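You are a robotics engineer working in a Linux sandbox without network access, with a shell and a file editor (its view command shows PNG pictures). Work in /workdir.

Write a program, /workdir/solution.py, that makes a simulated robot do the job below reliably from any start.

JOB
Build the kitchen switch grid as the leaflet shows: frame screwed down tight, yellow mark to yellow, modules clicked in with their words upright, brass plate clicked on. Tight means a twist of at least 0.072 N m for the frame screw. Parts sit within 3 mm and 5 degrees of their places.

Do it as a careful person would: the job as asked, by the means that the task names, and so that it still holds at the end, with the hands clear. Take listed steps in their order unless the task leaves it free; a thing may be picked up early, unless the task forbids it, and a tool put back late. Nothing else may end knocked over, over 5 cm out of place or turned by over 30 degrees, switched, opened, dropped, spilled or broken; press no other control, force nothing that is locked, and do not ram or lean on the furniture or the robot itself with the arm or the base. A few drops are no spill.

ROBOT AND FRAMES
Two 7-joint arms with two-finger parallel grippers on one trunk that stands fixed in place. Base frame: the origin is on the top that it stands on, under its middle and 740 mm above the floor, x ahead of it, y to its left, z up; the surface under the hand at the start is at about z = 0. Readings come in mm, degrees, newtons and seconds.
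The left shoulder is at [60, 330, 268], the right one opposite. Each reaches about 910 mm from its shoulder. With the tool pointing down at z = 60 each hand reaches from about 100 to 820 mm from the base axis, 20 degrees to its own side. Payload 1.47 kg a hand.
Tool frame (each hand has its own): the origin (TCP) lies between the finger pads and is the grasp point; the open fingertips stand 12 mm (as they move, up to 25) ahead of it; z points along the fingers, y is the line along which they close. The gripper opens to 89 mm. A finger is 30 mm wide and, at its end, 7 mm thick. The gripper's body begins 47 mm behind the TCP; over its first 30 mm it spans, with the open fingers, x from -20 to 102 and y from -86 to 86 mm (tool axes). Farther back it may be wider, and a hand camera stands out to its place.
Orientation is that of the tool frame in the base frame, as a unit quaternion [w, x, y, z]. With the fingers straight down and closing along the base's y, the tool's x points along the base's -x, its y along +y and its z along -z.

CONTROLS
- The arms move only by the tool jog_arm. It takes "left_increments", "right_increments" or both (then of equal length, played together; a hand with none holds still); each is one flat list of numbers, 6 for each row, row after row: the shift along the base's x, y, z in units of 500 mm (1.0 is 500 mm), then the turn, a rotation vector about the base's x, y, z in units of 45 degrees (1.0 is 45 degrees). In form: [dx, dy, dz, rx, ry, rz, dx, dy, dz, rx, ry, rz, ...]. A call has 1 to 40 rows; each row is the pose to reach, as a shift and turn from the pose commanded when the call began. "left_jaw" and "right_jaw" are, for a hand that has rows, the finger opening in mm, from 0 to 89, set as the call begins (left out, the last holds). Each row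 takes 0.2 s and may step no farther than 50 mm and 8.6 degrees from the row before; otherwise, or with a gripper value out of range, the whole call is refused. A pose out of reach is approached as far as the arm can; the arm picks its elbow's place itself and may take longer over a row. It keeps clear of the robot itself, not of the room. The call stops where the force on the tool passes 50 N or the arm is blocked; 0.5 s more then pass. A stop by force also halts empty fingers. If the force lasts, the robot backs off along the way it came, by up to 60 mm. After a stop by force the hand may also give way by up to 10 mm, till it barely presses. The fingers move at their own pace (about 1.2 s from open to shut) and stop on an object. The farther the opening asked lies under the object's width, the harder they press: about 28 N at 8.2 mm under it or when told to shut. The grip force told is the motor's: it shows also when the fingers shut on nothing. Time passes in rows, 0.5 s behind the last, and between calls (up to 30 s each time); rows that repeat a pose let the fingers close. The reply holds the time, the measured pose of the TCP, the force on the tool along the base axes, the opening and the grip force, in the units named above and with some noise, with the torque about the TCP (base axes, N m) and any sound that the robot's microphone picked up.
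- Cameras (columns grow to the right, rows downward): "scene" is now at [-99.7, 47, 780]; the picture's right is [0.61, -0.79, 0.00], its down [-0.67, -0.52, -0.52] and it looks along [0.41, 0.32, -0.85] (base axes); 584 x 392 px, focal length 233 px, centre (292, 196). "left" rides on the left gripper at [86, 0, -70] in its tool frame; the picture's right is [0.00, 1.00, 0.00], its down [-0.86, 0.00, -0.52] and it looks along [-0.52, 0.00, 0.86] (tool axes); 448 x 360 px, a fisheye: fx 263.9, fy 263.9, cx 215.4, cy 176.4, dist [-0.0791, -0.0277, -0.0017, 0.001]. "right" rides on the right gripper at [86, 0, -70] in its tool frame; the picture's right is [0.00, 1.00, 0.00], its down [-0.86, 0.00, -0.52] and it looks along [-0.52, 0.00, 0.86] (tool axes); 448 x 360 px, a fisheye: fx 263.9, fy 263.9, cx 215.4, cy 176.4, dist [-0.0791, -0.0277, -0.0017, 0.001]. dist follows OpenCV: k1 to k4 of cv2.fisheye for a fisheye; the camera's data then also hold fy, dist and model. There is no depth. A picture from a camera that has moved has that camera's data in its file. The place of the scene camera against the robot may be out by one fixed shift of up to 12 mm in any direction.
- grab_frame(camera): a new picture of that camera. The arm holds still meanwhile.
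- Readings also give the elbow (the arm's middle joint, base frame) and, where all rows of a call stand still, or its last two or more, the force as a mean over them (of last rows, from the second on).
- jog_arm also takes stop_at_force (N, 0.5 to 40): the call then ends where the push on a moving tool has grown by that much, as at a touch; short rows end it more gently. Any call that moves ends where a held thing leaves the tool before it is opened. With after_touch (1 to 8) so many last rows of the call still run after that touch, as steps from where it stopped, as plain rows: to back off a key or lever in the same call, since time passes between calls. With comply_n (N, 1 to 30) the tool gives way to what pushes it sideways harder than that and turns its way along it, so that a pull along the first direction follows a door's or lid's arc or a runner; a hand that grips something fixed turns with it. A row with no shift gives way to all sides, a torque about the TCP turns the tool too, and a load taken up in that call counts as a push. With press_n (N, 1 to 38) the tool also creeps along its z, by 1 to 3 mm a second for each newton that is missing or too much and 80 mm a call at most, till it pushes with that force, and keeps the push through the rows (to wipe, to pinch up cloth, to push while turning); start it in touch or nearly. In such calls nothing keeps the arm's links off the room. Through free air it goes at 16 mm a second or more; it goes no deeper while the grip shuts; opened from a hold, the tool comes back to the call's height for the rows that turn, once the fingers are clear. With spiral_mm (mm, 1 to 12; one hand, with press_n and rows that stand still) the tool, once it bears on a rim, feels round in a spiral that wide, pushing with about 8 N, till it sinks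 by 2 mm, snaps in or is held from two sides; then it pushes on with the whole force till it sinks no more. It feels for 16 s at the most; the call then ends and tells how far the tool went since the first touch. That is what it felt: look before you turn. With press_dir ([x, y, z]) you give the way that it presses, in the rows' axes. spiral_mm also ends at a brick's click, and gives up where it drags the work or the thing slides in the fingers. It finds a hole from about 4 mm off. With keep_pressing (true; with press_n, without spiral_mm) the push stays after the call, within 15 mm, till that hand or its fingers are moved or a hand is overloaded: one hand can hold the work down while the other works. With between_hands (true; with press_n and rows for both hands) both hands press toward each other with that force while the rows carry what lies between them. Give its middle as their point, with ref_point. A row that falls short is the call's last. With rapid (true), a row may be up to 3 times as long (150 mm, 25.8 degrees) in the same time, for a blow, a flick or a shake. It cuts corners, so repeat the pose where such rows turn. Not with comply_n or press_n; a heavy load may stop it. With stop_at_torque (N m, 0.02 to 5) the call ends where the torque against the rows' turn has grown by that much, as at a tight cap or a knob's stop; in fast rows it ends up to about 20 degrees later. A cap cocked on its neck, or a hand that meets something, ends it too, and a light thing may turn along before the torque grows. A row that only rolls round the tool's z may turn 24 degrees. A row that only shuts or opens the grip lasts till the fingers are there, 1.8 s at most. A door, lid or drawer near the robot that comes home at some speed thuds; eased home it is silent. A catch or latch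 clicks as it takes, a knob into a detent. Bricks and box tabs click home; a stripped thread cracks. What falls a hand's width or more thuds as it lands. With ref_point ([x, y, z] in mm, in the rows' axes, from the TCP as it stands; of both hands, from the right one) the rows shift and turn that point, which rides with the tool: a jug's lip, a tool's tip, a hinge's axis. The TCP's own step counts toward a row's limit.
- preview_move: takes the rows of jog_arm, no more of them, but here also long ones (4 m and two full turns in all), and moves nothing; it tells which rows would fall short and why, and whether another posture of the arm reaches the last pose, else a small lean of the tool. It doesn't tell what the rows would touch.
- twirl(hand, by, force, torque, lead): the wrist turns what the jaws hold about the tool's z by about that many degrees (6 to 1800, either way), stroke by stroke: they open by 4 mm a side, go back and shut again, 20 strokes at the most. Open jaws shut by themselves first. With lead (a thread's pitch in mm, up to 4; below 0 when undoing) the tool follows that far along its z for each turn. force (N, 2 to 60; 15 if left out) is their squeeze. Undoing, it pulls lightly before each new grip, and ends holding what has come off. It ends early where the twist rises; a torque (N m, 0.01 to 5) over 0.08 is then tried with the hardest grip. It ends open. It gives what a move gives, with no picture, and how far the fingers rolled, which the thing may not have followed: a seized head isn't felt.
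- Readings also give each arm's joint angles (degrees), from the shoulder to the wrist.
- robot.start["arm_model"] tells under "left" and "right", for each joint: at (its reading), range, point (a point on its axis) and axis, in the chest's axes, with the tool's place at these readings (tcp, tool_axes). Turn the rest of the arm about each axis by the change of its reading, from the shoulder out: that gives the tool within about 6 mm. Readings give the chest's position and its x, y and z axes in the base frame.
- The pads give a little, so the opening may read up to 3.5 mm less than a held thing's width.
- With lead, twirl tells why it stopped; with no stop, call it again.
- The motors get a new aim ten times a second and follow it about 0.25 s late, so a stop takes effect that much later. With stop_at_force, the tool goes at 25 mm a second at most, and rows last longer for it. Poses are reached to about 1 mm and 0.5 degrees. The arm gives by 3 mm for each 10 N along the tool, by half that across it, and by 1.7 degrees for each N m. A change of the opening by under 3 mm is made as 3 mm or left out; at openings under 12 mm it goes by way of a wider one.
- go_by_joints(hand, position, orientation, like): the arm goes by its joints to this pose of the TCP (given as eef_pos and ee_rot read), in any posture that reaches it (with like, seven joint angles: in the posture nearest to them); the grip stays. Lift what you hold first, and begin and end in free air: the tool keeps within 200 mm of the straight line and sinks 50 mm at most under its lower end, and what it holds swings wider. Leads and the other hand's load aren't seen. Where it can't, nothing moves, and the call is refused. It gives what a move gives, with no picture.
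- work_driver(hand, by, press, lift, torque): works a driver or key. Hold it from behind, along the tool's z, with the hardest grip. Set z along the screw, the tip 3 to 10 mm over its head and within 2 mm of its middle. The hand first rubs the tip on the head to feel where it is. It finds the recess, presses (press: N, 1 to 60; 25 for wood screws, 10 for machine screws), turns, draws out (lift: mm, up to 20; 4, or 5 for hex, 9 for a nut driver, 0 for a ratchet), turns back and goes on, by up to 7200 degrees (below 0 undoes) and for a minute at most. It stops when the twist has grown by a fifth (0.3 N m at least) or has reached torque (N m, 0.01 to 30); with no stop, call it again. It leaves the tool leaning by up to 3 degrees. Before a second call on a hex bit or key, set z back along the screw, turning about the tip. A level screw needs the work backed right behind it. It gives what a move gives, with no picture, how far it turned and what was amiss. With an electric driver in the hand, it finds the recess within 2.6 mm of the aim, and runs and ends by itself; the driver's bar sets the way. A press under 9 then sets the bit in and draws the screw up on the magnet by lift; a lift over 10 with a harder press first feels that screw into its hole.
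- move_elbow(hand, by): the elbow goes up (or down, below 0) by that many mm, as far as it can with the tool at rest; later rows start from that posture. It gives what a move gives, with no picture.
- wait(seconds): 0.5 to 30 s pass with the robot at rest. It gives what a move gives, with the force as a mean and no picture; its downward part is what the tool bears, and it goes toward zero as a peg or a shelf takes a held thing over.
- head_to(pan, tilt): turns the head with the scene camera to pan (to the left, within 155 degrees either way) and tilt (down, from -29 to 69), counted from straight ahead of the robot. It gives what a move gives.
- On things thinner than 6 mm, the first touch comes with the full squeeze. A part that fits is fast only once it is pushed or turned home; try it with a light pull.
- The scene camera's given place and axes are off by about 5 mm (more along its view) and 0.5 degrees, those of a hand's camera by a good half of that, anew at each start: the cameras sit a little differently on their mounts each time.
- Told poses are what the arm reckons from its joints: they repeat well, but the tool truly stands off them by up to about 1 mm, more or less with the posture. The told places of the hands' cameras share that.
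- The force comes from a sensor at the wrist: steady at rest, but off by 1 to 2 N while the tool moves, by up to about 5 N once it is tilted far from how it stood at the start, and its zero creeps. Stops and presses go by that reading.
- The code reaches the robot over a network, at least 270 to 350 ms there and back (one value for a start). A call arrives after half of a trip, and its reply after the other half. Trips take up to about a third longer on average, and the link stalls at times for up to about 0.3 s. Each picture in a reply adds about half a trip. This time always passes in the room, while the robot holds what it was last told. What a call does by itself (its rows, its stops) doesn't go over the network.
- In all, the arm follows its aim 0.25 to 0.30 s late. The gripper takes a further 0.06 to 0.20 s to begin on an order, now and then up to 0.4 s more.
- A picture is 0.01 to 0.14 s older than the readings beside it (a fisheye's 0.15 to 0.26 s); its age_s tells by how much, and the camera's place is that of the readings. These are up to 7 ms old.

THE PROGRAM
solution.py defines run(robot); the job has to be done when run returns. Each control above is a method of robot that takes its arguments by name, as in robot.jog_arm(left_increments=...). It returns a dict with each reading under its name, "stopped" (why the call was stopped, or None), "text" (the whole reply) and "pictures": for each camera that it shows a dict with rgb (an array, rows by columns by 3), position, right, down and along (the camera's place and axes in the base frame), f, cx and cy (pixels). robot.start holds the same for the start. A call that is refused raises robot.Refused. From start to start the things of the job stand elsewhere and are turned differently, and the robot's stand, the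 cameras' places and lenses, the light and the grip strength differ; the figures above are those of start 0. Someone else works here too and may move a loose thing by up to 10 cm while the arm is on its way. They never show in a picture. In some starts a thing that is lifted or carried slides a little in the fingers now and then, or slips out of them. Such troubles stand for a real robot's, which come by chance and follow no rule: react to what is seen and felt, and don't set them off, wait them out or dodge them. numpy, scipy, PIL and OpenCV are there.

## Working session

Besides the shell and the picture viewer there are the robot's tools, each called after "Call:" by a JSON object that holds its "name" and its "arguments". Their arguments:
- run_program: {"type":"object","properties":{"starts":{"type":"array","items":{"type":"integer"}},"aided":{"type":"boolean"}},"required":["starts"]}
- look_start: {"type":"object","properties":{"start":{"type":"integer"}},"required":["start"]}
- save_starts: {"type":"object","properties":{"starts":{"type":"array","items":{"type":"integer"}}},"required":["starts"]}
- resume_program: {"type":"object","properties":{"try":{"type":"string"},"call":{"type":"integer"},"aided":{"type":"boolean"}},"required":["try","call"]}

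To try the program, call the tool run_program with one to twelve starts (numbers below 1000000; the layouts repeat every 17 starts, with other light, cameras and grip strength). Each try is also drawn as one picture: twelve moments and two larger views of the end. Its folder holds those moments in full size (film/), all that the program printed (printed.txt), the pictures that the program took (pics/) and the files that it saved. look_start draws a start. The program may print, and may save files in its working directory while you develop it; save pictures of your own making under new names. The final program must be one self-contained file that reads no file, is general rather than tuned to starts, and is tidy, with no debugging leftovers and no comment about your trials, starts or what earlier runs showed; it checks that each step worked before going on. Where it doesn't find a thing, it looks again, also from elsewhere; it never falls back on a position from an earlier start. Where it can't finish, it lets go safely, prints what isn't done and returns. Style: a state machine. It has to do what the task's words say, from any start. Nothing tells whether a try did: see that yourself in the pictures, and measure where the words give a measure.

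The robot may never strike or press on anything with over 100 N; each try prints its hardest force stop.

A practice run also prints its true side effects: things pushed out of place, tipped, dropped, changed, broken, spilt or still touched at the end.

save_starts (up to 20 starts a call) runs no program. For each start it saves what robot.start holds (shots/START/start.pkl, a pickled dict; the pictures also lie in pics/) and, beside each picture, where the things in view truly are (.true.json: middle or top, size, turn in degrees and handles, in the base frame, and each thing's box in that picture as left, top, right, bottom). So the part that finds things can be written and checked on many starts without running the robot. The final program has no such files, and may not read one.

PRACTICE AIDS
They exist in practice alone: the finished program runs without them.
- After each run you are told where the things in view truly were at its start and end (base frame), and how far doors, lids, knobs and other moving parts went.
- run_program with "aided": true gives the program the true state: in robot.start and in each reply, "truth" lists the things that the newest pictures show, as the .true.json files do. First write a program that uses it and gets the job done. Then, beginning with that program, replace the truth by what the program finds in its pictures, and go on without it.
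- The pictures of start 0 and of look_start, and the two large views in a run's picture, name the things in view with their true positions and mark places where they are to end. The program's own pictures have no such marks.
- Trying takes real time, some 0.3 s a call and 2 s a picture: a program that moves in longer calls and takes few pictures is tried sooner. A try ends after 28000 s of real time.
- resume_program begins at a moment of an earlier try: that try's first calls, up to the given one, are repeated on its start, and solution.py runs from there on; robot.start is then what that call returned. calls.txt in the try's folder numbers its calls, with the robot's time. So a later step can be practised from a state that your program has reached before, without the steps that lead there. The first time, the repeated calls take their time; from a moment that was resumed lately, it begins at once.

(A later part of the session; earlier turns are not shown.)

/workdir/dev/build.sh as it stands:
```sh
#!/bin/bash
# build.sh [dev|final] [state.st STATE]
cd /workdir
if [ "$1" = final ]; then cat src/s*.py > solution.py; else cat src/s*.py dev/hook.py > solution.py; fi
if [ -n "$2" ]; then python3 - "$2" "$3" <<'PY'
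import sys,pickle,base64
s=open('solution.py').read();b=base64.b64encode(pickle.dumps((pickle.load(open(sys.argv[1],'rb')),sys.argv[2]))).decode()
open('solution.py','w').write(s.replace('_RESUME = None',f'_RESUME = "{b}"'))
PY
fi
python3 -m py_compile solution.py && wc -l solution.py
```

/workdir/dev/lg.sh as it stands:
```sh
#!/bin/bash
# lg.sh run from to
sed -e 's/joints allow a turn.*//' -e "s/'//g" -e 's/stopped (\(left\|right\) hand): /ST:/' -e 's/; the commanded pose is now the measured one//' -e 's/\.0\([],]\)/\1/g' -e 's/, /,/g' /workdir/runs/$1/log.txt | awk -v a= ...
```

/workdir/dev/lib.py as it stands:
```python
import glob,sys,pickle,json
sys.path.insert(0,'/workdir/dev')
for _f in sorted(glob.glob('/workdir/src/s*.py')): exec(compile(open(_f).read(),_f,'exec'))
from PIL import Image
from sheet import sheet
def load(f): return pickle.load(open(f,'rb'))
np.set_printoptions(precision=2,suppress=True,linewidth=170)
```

```bash
cd /workdir && sed -n '/== pick_leftscrew call 66/,/== pick_leftscrew call 171/p' runs/038_start106/log.txt | cut -c1-260 | grep -v "snap\|settle" | head -30; cat dev/q6.py; cat dev/rs.py; ls runs/038_start106/film
```

```text
== pick_leftscrew call 66 cpu 41
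  67 t172 go_by r {} [492.9, -532.6, 281.9] F [0.0, 0.3, -0.2] Tz 0.0 w 49.6  
  68 t175 go_by l {} [222.9, -205.6, 98.7] F [0.2, 0.3, 0.2] Tz 0.01 w 89.0  
  69 t177 jog_a l {'left_jaw': 16.0, 'd': [0.0, 0.0, 0.0, 0.0, 0.0, 0.0]} [223.1, -205.4, 98.9] F [0.3, 0.1, 0.2] Tz 0.01 w 16.0  
  70 preview every row is in reach
   grip left pass 4 16 lean 0 [216.5, -217.1, 3.5] True
  72 t180 jog_a l {'d': [0.4, 0.2, -39.6, -0.2, -0.1, -0.1]} [223.9, -205.3, 59.1] F [0.4, 0.0, 0.5] Tz 0.01 w 16.0  
  73 t184 jog_a l {'stop_at_force': 3.0, 'd': [-0.0, -0.0, -27.0, 0.0, 0.0, 0.0]} [223.8, -204.9, 32.0] F [0.1, 0.0, 0.3] Tz 0.01 w 16.0  
  74 t187 jog_a l {'stop_at_force': 2, 'd': [-0.0, -0.0, -11.0, 0.0, 0.0, 0.0]} [224.0, -205.3, 25.3] F [0.2, 0.0, 0.6] Tz 0.01 w 16.0 stopped in row 11 (left hand): the force on the tool changed by as much as was asked; the commanded pose now l 
  75 t189 jog_a l {'left_jaw': 0.0, 'd': [0.0, 0.0, 0.0, 0.0, 0.0, 0.0]} [224.0, -205.3, 25.4] F [0.3, -0.1, 0.4] Tz 0.0 w 3.8  
  76 t191 jog_a l {'d': [-0.7, -0.1, 68.8, 0.2, 0.3, 0.3]} [222.9, -205.3, 94.2] F [0.2, -0.1, -0.3] Tz 0.0 w 3.8  
== hand_over_leftscrew call 76 cpu 44
  77 t194 jog_a r {'right_jaw': 22.0, 'd': [0.0, 0.0, 0.0, 0.0, 0.0, 0.0]} [493.1, -532.1, 282.0] F [0.0, 0.3, -0.1] Tz 0.0 w 21.8  
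  78 t196 go_by l {} [304.9, 71.1, 149.7] F [-0.6, -0.1, -0.9] Tz 0.09 w 0.0 stopped (left hand): the held thing left the tool; the commanded pose is now the measured one 
!! TROUBLE Trouble the left arm was stopped on its way: stopped (left hand): the held thing left the tool; the commanded pose is now the measured one
== recover_leftscrew call 78 cpu 45
  79 t198 wait r {'seconds': 0.5} [493.1, -531.7, 281.4] F [0.1, 0.3, 0.1] Tz 0.01 w 21.8  
  80 t199 jog_a l {'left_jaw': 16.0, 'd': [0.0, 0.0, 0.0, 0.0, 0.0, 0.0]} [305.4, 69.1, 150.7] F [-0.5, 0.2, -0.9] Tz 0.1 w 16.0  
== find_leftscrew call 80 cpu 45
  81 t205 go_by l {} [328.7, 46.2, 197.9] F [0.3, 0.4, 0.3] Tz 0.02 w 16.0  
  82 t208 jog_a l {'left_jaw': 89.0, 'd': [0.0, 0.0, 0.0, 0.0, 0.0, 0.0]} [328.8, 46.3, 197.7] F [0.4, 0.3, 0.3] Tz 0.02 w 89.0  
  84 t213 go_by l {} [363.9, 504.1, 295.2] F [0.3, -0.2, -0.1] Tz 0.01 w 89.0  
  85 t216 go_by r {} [407.7, -24.4, 118.9] F [0.0, 0.3, 0.1] Tz 0.02 w 21.8  
  86 t219 jog_a r {'right_jaw': 89.0, 'd': [0.0, 0.0, 0.0, 0.0, 0.0, 0.0]} [407.9, -24.5, 119.2] F [0.2, 0.4, 0.2] Tz 0.03 w 89.0  
  88 t223 go_by l {} [146.2, 150.2, 57.2] F [0.7, -0.3, 0.3] Tz 0.0 w 89.0  
  90 t226 go_by r {} [349.2, -62.0, 119.4] F [0.2, 0.3, 0.5] Tz 0.03 w 89.0  
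  92 t232 go_by l {} [288.6, 70.3, 197.4] F [-0.5, 0.1, -0.5] Tz 0.09 w 89.0  
  94 t237 go_by r {} [364.0, -504.9, 294.7] F [0.1, 0.0, 0.0] Tz 0.02 w 89.0  
  95 t240 go_by l {} [481.9, 5.9, 56.9] F [0.6, 0.2, 0.2] Tz 0.01 w 89.0  
  97 t243 go_by l {} [414.7, 21.1, 119.6] F [0.4, -0.4, 0.2] Tz -0.01 w 89.0  
from rs import *
import cv2,sys
# q6 run:call ... raw pictures with the current thing's believed pose
ims=[]
for a in sys.argv[1:]:
    run,n=a.split(':');f=glob.glob(f'/workdir/runs/{run}/v{int(n):04d}*')[0]
    j,v=job_at(f);t=j.thing;im=v.rgb.copy();cv2.putText(im,a[4:],(2,14),0,0.5,(0,255,0),1);ims.append(im)
while len(ims)%4: ims.append(ims[0]*0)
cv2.imwrite('a.png',np.vstack([np.hstack(ims[i:i+4]) for i in range(0,len(ims),4)])[...,::-1])
from data import *
from h1 import toolof,TN,MID
src=open('hook.py').read()
exec(src[src.index('def _restore'):src.index('_snap = ')])
_J={}
def job_at(f):
    """job restored to the state saved with picture f, and its view"""
    d=load(f)
    if 'j' not in _J: _J['j']=Job(R(load('/workdir/shots/1/start.pkl')))
    j=_J['j'];import copy as c;_restore(j,c.deepcopy(d['state']));j.rig.now=d['read']
    v=View(j.rig,d['cam'],d);v.rgb=d['rgb'];v.truth=d.get('truth');v.f=f;v.mounts=dict(v.mounts)
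    return j,v
def pics(run,pat): return sorted(glob.glob(f'/workdir/runs/{run}/v*{pat}*.pkl'))
def job_st(f):
    d=load(f);n=int(f.split('start')[1].split('/')[0])
    j=Job(R(load('/workdir/shots/1/start.pkl')));import copy as c;_restore(j,c.deepcopy(d));j.rig.now=d['read'];return j
00_0s.png
01_50s.png
02_129s.png
03_205s.png
04_333s.png
05_535s.png
06_744s.png
07_974s.png
08_1203s.png
09_1483s.png
10_1830s.png
11_2224s.png
```

View /workdir/runs/038_start106/film.png

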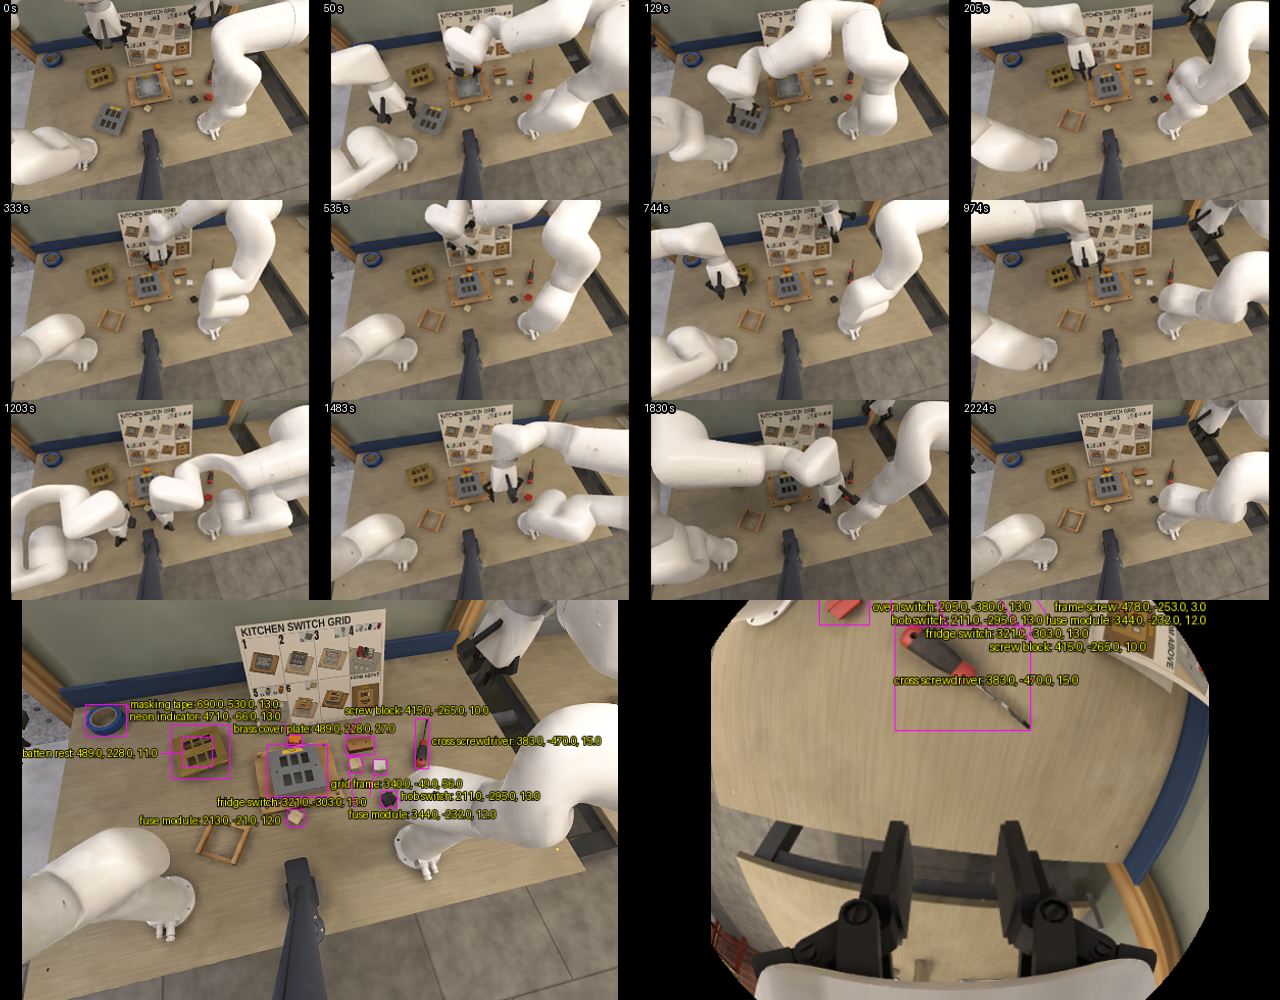

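```bash
cd /workdir && for s in 101 103 107 108; do echo "--- $s"; grep -n -B9 "TROUBLE" runs/038_start$s/log.txt | grep -v "preview\|go_by" | sed -e 's/joints allow.*//' -e "s/'//g" | cut -c1-200 | head -34; done
```

```text
--- 101
137-  119 t506 jog_a l {left_jaw: 12.0, d: [0.0, 0.0, 0.0, 0.0, 0.0, 0.0]} [221.0, -173.6, 99.0] F [0.0, -0.5, -0.5] Tz 0.03 w 12.8  
139-   grip left pass 4 12 lean 0 [217.9, -160.1, 3.5] True
140-  121 snap left
141-   settle 0.77 rest 0 [-0.8, 0.8, 0.0] 100
142-  122 t509 jog_a l {d: [-1.2, 1.4, -39.8, -0.2, -0.0, -5.0]} [220.2, -171.6, 59.1] F [-0.2, -0.5, -0.5] Tz 0.02 w 12.8  
143-  123 t513 jog_a l {stop_at_force: 3.0, d: [-0.0, 0.0, -27.0, 0.0, 0.0, 0.0]} [220.2, -172.1, 35.5] F [-0.2, -0.5, -0.2] Tz 0.02 w 12.8 stopped in row 14 (left hand): the force on the tool changed
144-  124 t515 jog_a l {stop_at_force: 2, d: [-0.7, -0.6, -14.4, 0.3, -0.2, 0.1]} [220.1, -171.9, 35.5] F [-0.3, -0.3, -0.2] Tz 0.02 w 12.8 stopped in row 3 (left hand): the force on the tool changed 
145-  125 t517 jog_a l {d: [0.3, 0.3, 75.0, 0.0, 0.0, 0.0]} [220.2, -171.3, 110.2] F [-0.1, -0.4, -0.7] Tz 0.02 w 12.8  
146:!! TROUBLE Trouble the fingers land on something at the right screw
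--
151-  128 t523 jog_a l {left_jaw: 16.0, d: [0.0, 0.0, 0.0, 0.0, 0.0, 0.0]} [219.1, -173.1, 99.0] F [-0.1, -0.3, -0.6] Tz 0.02 w 15.9  
153-   grip left pass 4 16 lean 0 [217.1, -159.4, 3.5] True
154-  130 snap left
155-   settle 0.67 rest 0 [0.0, 0.0, 0.0] 100
156-  131 t527 jog_a l {d: [0.4, 0.6, -40.2, 0.0, 0.0, 0.0]} [219.4, -171.9, 58.4] F [-0.2, -0.2, -0.6] Tz 0.02 w 15.9  
157-  132 t531 jog_a l {stop_at_force: 3.0, d: [-0.0, 0.0, -27.0, 0.0, 0.0, 0.0]} [219.9, -172.4, 35.4] F [-0.4, 0.1, 0.3] Tz 0.04 w 15.9 stopped in row 14 (left hand): the force on the tool changed b
158-  133 t532 jog_a l {stop_at_force: 2, d: [-0.4, -0.3, -14.3, -0.2, -0.0, 0.0]} [220.0, -172.5, 35.4] F [-0.3, -0.1, -0.2] Tz 0.04 w 15.9 stopped in row 3 (left hand): the force on the tool changed
159-  134 t534 jog_a l {d: [0.0, 0.0, 75.0, 0.0, 0.0, 0.0]} [219.3, -171.6, 110.6] F [-0.2, -0.2, -0.7] Tz 0.02 w 15.9  
160:!! TROUBLE Trouble the fingers land on something at the right screw
--- 103
72-   grip right pass 4 16 lean 0 [516.2, -135.2, 3.5] True
73-  64 snap right
74-   settle 0.68 rest 0 [0.0, -1.5, 0.0] -45
75-  65 t164 jog_a r {d: [0.4, -1.1, -39.8, 0.0, 0.1, 0.1]} [507.0, -126.7, 58.7] F [0.1, -0.2, 0.5] Tz -0.01 w 15.6  
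76-  66 t167 jog_a r {stop_at_force: 3.0, d: [0.0, -0.0, -27.0, 0.0, 0.0, 0.0]} [507.1, -126.6, 31.6] F [0.0, -0.1, 0.5] Tz 0.0 w 15.6  
77-  67 t170 jog_a r {stop_at_force: 2, d: [0.0, -0.0, -11.0, 0.0, 0.0, 0.0]} [507.0, -126.6, 25.3] F [0.1, -0.3, 0.8] Tz -0.01 w 15.6 stopped in row 10 (right hand): the force on the tool changed by 
78-  68 t172 jog_a r {right_jaw: 0.0, d: [0.0, 0.0, 0.0, 0.0, 0.0, 0.0]} [507.0, -126.7, 25.3] F [0.2, -0.2, 0.7] Tz -0.01 w 0.0  
79-  69 t174 jog_a r {right_jaw: 16.0, d: [0.0, 0.0, 0.0, 0.0, 0.0, 0.0]} [507.0, -126.6, 25.3] F [0.2, -0.1, 0.7] Tz -0.01 w 16.0  
80-  70 t176 jog_a r {d: [-0.1, 0.1, 75.0, 0.0, 0.0, 0.0]} [507.1, -126.8, 100.1] F [-0.1, -0.3, 0.6] Tz -0.01 w 16.0  
81:!! TROUBLE Trouble the fingers close to 0.0 mm on the left screw
82-== recover_leftscrew call 70 cpu 41
83-  71 t177 wait r {seconds: 0.5} [507.1, -126.8, 99.9] F [0.1, -0.5, 0.6] Tz -0.01 w 16.0  
84-== pick_leftscrew call 71 cpu 41
86-  73 t186 jog_a r {right_jaw: 16.0, d: [0.0, 0.0, 0.0, 0.0, 0.0, 0.0]} [506.4, -127.0, 99.3] F [0.3, -0.2, 0.4] Tz -0.01 w 16.0  
88-   grip right pass 4 16 lean 0 [516.2, -136.7, 3.5] True
89-  75 snap right
90-   settle 0.1 rest 0 [3.8, 15.0, 0.0] 90
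91:!! TROUBLE Trouble the left screw is not where it was
--- 107
117-  101 t384 jog_a l {d: [0.0, -0.2, 40.0, 0.0, 0.0, 0.0]} [340.5, 105.3, 128.1] F [0.5, 0.4, -0.1] Tz 0.0 w 14.9  
118-== pick_rightscrew call 101 cpu 46
121-  104 t397 jog_a r {right_jaw: 20.0, d: [0.0, 0.0, 0.0, 0.0, 0.0, 0.0]} [73.0, -480.7, 92.3] F [0.2, 0.2, -0.4] Tz 0.03 w 20.0  
123-   grip right shift 4 20 lean 30 [83.5, -441.1, 3.5] False
124-  106 snap right
125-   settle 0.08 rest 0 [3.0, -2.2, 0.0] 100
126:!! TROUBLE Trouble the right screw is not where it was
--
332-  279 t967 jog_a r {right_jaw: 52.0, d: [0.0, 0.0, 0.0, 0.0, 0.0, 0.0]} [118.9, 117.9, 101.0] F [0.2, 0.0, 0.2] Tz -0.01 w 52.1  
334-   grip right pass 36 52 lean 0 [131.4, 109.2, 12.6] True
335-  281 snap right
336-   settle 0.53 rest 0 [-0.5, 0.7, -0.1] -34
337-  282 t969 jog_a r {d: [0.1, 0.7, -40.2, 0.1, 0.1, 0.2]} [119.3, 118.4, 60.0] F [0.3, 0.1, 0.5] Tz 0.0 w 52.1  
338-  283 t972 jog_a r {stop_at_force: 3.0, d: [0.0, -0.0, -35.0, 0.0, 0.0, 0.0]} [119.3, 118.5, 47.3] F [0.2, 0.0, 0.5] Tz -0.01 w 52.1 stopped in row 9 (right hand): the force on the tool changed by
339-  284 t974 jog_a r {d: [0.0, 0.0, 75.0, 0.0, 0.0, 0.0]} [119.2, 118.6, 123.0] F [0.0, -0.1, 0.1] Tz -0.01 w 52.1  
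340:!! TROUBLE Trouble the fingers land on something at the hob switch
341-== recover_hobswitch call 284 cpu 81
342-  285 t975 wait r {seconds: 0.5} [119.3, 118.7, 122.8] F [0.2, -0.1, 0.0] Tz -0.01 w 52.1  
343-== pick_hobswitch call 285 cpu 81
345-  287 t984 jog_a r {right_jaw: 52.0, d: [0.0, 0.0, 0.0, 0.0, 0.0, 0.0]} [118.3, 118.2, 100.2] F [-0.1, -0.2, 0.5] Tz 0.0 w 52.1  
347-   grip right pass 36 52 lean 0 [130.9, 109.9, 12.5] True
348-  289 snap right
349-   settle 0.03 rest 0 [9.0, 5.8, 0.1] -178
350:!! TROUBLE Trouble the hob switch is not where it was
--- 108
469-  393 t1144 jog_a r {d: [-0.5, -1.7, 75.0, 0.0, 0.0, 0.0]} [308.8, 45.5, 163.7] F [-0.3, -0.4, -0.1] Tz -0.01 w 41.9  
470-== pick_rightfuse call 393 cpu 78
473-  396 t1152 jog_a r {right_jaw: 44.0, d: [0.0, 0.0, 0.0, 0.0, 0.0, 0.0]} [384.4, -243.3, 100.6] F [-0.6, -0.2, 0.2] Tz 0.0 w 45.1  
475-   grip right pass 36 44 lean 0 [398.1, -247.2, 12.5] True
476-  398 snap right
477-   settle 0.03 rest 0 [-0.0, 5.6, 0.1] -10
478:!! TROUBLE Trouble the right fuse is not where it was
--
538-  444 t1251 jog_a l {left_jaw: 48.0, d: [0.0, 0.0, 0.0, 0.0, 0.0, 0.0]} [504.5, 331.8, 122.7] F [-0.3, -0.4, -0.1] Tz -0.01 w 48.0  
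540-   grip left fit 38 48 lean 0 [475.2, 320.3, 31.1] True
541-  446 snap left
542-   settle 0.81 rest 0 [0.1, -0.1, -0.3] 112
543-  447 t1254 jog_a l {d: [-0.5, 0.2, -40.8, -0.0, 0.0, 0.3]} [503.4, 331.9, 82.0] F [-0.2, -0.4, 0.2] Tz 0.0 w 48.0  
544-  448 t1258 jog_a l {stop_at_force: 3.0, d: [-0.0, -0.0, -35.0, 0.0, 0.0, 0.0]} [503.8, 332.0, 46.5] F [0.1, -0.1, 0.0] Tz 0.0 w 48.0  
545-  449 t1260 jog_a l {left_jaw: 0.0, d: [0.0, 0.0, 0.0, 0.0, 0.0, 0.0]} [503.6, 332.0, 46.5] F [0.3, -0.1, 0.2] Tz -0.02 w 38.1  
546-  450 t1262 jog_a l {d: [0.0, 0.0, 70.0, 0.0, 0.0, 0.0]} [503.2, 332.1, 117.3] F [0.0, -0.2, -0.2] Tz -0.01 w 25.9 stopped in row 6 (left hand): the held thing left the tool; the commanded pose is
547:!! TROUBLE Trouble the left hand was stopped: stopped in row 6 (left hand): the held thing left the tool; the commanded pose is now the measured one
```

```bash
cd /workdir/dev && python q6.py 038_start101:121 038_start101:130 $(ls ../runs/038_start101/v01[3-5]* | head -2 | sed -e 's/.*v0\([0-9]*\)_.*/038_start101:\1/') && cd .. && dev/lg.sh 038_start101 135 160 200 | head -30; cat dev/data.py | head -20
```

```text
  135 t535 wait r {seconds: 0.5} [405.6,-390.7,296] F [-0.3,0.8,-0.2] Tz 0.0 w 88.7  
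== rake_rightscrew call 135 cpu 56
  136 t538 jog_a l {left_jaw: 0,d: [0,0,0,0,0,0]} [219.5,-171.5,110.3] F [-0.2,-0.2,-0.8] Tz 0.02 w 0.0  
  139 t547 jog_a l {d: [0.4,0.1,-30.3,-0,-0,-0.1]} [221.2,-126.2,54.4] F [-0.2,-0.3,-0.3] Tz 0.03 w 0.0  
  140 t552 jog_a l {stop_at_force: 2,d: [0,0,-36,0,0,0]} [221,-126.7,24.5] F [0.1,-0.2,0] Tz 0.03 w 0.0 stopped in row 22 (left hand): the force on the tool changed by as much as was asked; the comman
  141 t558 jog_a l {press_n: 2,stop_at_force: 10,d: [-45.1,-78.1,0,-0,-0,-0.2]} [175.5,-205,24.2] F [0.9,1.2,2.4] Tz 0.02 w 0.0  
  142 t560 jog_a l {d: [-0,-0.1,60,0,0,0]} [176,-204.2,83.5] F [-0.3,0,-0.4] Tz 0.03 w 0.0  
== find_rightscrew call 142 cpu 57
  146 snap right
  149 snap right
   settle 0.74 rest 0 [2.2,1.5,0] -155
== pick_rightscrew call 149 cpu 60
  153 t596 jog_a l {left_jaw: 16,d: [0,0,0,0,0,0]} [220.8,-193.9,99.3] F [-0.2,-0.4,-0.3] Tz 0.02 w 15.9  
  154 preview every row is in reach
   grip left pass 4 16 lean 0 [208.4,-200.4,3.5] True
  155 snap left
   settle 0.79 rest 0 [-1.5,-1.5,0] -155
  156 t600 jog_a l {d: [-1.6,-2.1,-40.1,-0.2,0.2,0]} [219,-197.2,58.8] F [-0.3,-0.1,-0.5] Tz 0.02 w 15.9  
  157 t604 jog_a l {stop_at_force: 3,d: [-0,-0,-27,0,0,0]} [218.8,-197,32.1] F [-0.1,-0.1,-0.6] Tz 0.03 w 15.9  
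  158 t607 jog_a l {stop_at_force: 2,d: [-0,-0,-11,0,0,0]} [218.6,-197.1,25.4] F [-0.5,-0.4,-0.5] Tz 0.03 w 15.9 stopped in row 10 (left hand): the force on the tool changed by as much as was asked; t
  159 t609 jog_a l {left_jaw: 0,d: [0,0,0,0,0,0]} [218.6,-197.1,25.3] F [-0.4,-0.4,-0.4] Tz 0.02 w 4.1  
  160 t611 jog_a l {d: [0.5,1,68.7,0.1,-0.1,0]} [219.7,-196,94.5] F [-0.2,-0.5,-0.5] Tz 0.02 w 4.1  
== hand_over_rightscrew call 160 cpu 63
from lib import *
import lay,time
class R:
    Refused=Exception
    def __init__(s,st): s.start=st
def rig_of(s):
    st=load(f'/workdir/shots/{s}/start.pkl');return Rig(R(st)),st
def view_of(rig,f):
    d=load(f);rig.now=d['read'];v=View(rig,d['cam'],d);v.rgb=d['rgb'];v.truth=d.get('truth');v.f=f;v.tool={h:rig.tool(h) for h in HANDS};v.w={h:rig.width(h) for h in HANDS};return v
def start_views(rig,st):
    rig.now=st;out=[]
    for c in ('scene','left','right'):
        v=View(rig,c,st['pictures'][c]);v.rgb=st['pictures'][c]['rgb'];out.append(v)
    return out
def views(rig,s,tag): return [view_of(rig,f) for f in sorted(glob.glob(f'/workdir/sv/{s}/*{tag}.pkl'))]
_T={}
def truth(s):
    if s not in _T:
        out={(t['name'],tuple(t['centre'])):t for t in lay.things(s)}
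        for f in glob.glob(f'/workdir/sv/{s}/*survey.pkl'):
```

View /workdir/dev/a.png

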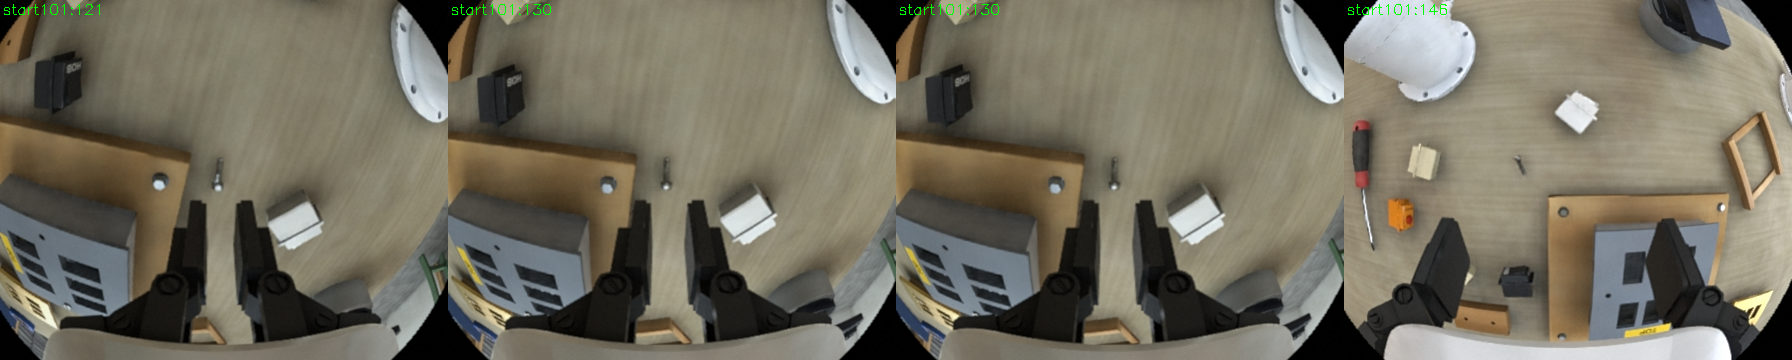

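```bash
cd /workdir/dev && cat ed.py m1.py drop.py build_drop.sh && mkdir -p ../bak && cp -r ../src ../bak/src_038
```

```text
def sub(f,*pairs):
    p='/workdir/'+f if '/' in f else __import__('glob').glob(f'/workdir/src/{f}*.py')[0]
    s=open(p).read()
    for a,b in zip(pairs[::2],pairs[1::2]):
        assert s.count(a)==1,(f,s.count(a),a[:70])
        s=s.replace(a,b)
    open(p,'w').write(s)
def between(f,a,b,new):
    p=__import__('glob').glob(f'/workdir/src/{f}*.py')[0];s=open(p).read()
    assert s.count(a)==1,(f,a);i=s.index(a);k=len(s) if b is None else s.index(b,i)
    open(p,'w').write(s[:i]+new+s[k:])
from c15 import *
import lib
class Mock:
    class Refused(Exception): pass
    def __init__(s,n):
        s.start=load(f'/workdir/shots/{n}/start.pkl');s.now=dict(s.start)
        s.A={h:Arm(s.start['arm_model'][h],np.array(s.start['chest position'])) for h in HANDS};s.n=0;s.want=0;s.go=0;s.min={}
    def q(s,h): return np.array(s.now[h+'_joint angles'])
    def set(s,h,q):
        T=s.A[h].tcp(q);x,y,z,w=Rotation.from_matrix(T[:3,:3]).as_quat();s.now=dict(s.now);s.n+=1
        s.now.update({h+'_eef_pos':list(T[:3,3]),h+'_ee_rot':[w,x,y,z],h+'_joint angles':list(q),'stopped':None,'text':'snap','t':s.n});return s.now
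    def go_by_joints(s,hand,position,orientation,like): s.go+=1;return s.set(hand,np.array(like))
    def jog_arm(s,**k):
        h='left' if 'left_increments' in k else 'right';r=np.array(k[h+'_increments'][-6:]);T=s.A[h].tcp(s.q(h))
        G=pose(T[:3,3]+r[:3]*500,cv2.Rodrigues(np.radians(r[3:]*45))[0]@T[:3,:3]);q,ok=s.A[h].solve([G],s.q(h))
        if not ok[0]: print('   jog unreachable',h,G[:3,3],q[0].round())
        s.set(h,q[0])
        if h+'_jaw' in k: s.now[h+'_grip_width']=k[h+'_jaw'] or s.want;s.want=0
        return s.now
    def twirl(s,hand,**k): return dict(s.now,stopped='twist 0.1 N m')
    def work_driver(s,hand,**k): s.jog_arm(**{hand+'_increments':[0,0,-10/500,0,0,0]});return dict(s.now,stopped='twist')
    def wait(s,**k): return s.now
    def preview_move(s,**k): return dict(text='ok',stopped=None)
class FV:
    def __init__(s,rig,c): s.camera=c
Bench.snap=lambda self,c:FV(self.rig,c)
Bench.confirm=lambda self,t,v:bool(v)
Bench.measure_held=lambda self,t,v,o:([pose()]*len(v),(o and len(v)<2 and print('   no side view',t.name)))[0]
import builtins
G=Bench.__init__.__globals__
G['word_below']=lambda *a:1;G['fit']=lambda sh,v,T,*a:T;G['likeness']=lambda *a:[1]
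_c=Hands.close_on
def c(self,t,h,g,**k): self.rig.robot.want=g.width;return _c(self,t,h,g)
_rd=Fitter.run_down
def rd(self,s):
    j=self.rig.jaws;self.rig.jaws=lambda h,o:j(h,o or 8.8);_rd(self,s);self.rig.jaws=j
Fitter.run_down=rd
_mt=Hands.meeting
def mt(self,*a):
    r=_mt(self,*a);self.rig.robot.meet=r and self.rig.arms[a[1]].tcp(r[1][0])[:3,3].round();return r
Hands.meeting=mt
_ho=Hands.hand_over
def ho(self,t): _ho(self,t);M.append(tuple(self.rig.robot.meet.astype(int).tolist()))
Hands.hand_over=ho;M=[]
Hands.close_on=c
Hands.feel_head=lambda *a:pose()
def nofind(self,t,d): raise Trouble('find')
Bench.find=nofind
for s in map(int,sys.argv[1:]):  #
    t0=time.process_time();m=Mock(s);j=Job(m);b=j.bench;w=load(f'w{s}.pk');b.box=w['box'];b.room.boxes=w['room'];j.surveyed=True
    for t,(T,r) in zip(b.things,w['things']):
        if T is not None: b.lay(t,T,t.kind.rests[r])
    if s in(): t=b.things[2];b.lay(t,flat(*min(tt(s,'frame screw'),key=lambda u:-np.linalg.norm(u['centre'][:2]-b.things[1].last[:2]))['centre'][:2],30)@SCREW.rests[0].pose,SCREW.rests[0])
    print('layout',s);j.run(State.NEXT);print('  calls',m.n,'go',m.go,'cpu',round(time.process_time()-t0),b.box[:2,3].round(),sorted(set(M)),flush=True);M.clear()


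# ---- development: deliberate drops at random places of the carrying paths
_follow = Rig.follow
_D = dict(left={}, rng=None, busy=False, n=0)
_DROPS = DROPSPEC
def _follow2(self, hand, route, splits=3):
    job = _S['job']; t = job and job.thing
    if _D['rng'] is None: _D['rng'] = np.random.default_rng(int(self.robot.start['pictures']['left']['rgb'].sum()) if 'rgb' in self.robot.start['pictures']['left'] else 1)
    if not t or t.hand != hand or _D['busy'] or not len(route): return _follow(self, hand, route, splits)
    rng = _D['rng']; left = _D['left'].setdefault(t.name, _DROPS.get(t.name, _DROPS.get('*', 0)))
    if left <= 0 or (t.grip.use == 'pass' and rng.random() < 0.5): return _follow(self, hand, route, splits)
    _D['left'][t.name] -= 1; _D['busy'] = True
    try:
        k = rng.integers(len(route)); _follow(self, hand, route[:k]); here = self.joints(hand)
        _follow(self, hand, [here + (route[k] - here) * rng.uniform(0.05, 1)])
    finally: _D['busy'] = False
    _say('## DROP', t.name, _r(apply(self.tool(hand) @ t.in_hand, (0, 0, t.kind.middle))))
    job.troubles = job.turns = 0; _D['n'] += 1
    self.jaws(hand, t.grip.opening + 2); self.jaws(hand, 0)
    raise Trouble('DROP')
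Rig.follow = _follow2
_nx = Job.next
def _next(self):
    if self.thing and self.thing.done and self.thing.name == list(_DROPS)[-1] and not self.thing.hand and not (self.thing.kind is DRIVER and self.astray(self.thing)): print('drops made', _D['n']); return State.END
    return _nx(self)
Job.next = _next
MOST_TROUBLES = 10
#!/bin/bash
# build_drop.sh "{'*':1}" [state.st STATE]
cd /workdir; spec="$1"; shift; dev/build.sh dev "$@"; sed "s/DROPSPEC/$spec/" dev/drop.py >> solution.py; python3 -m py_compile solution.py
```

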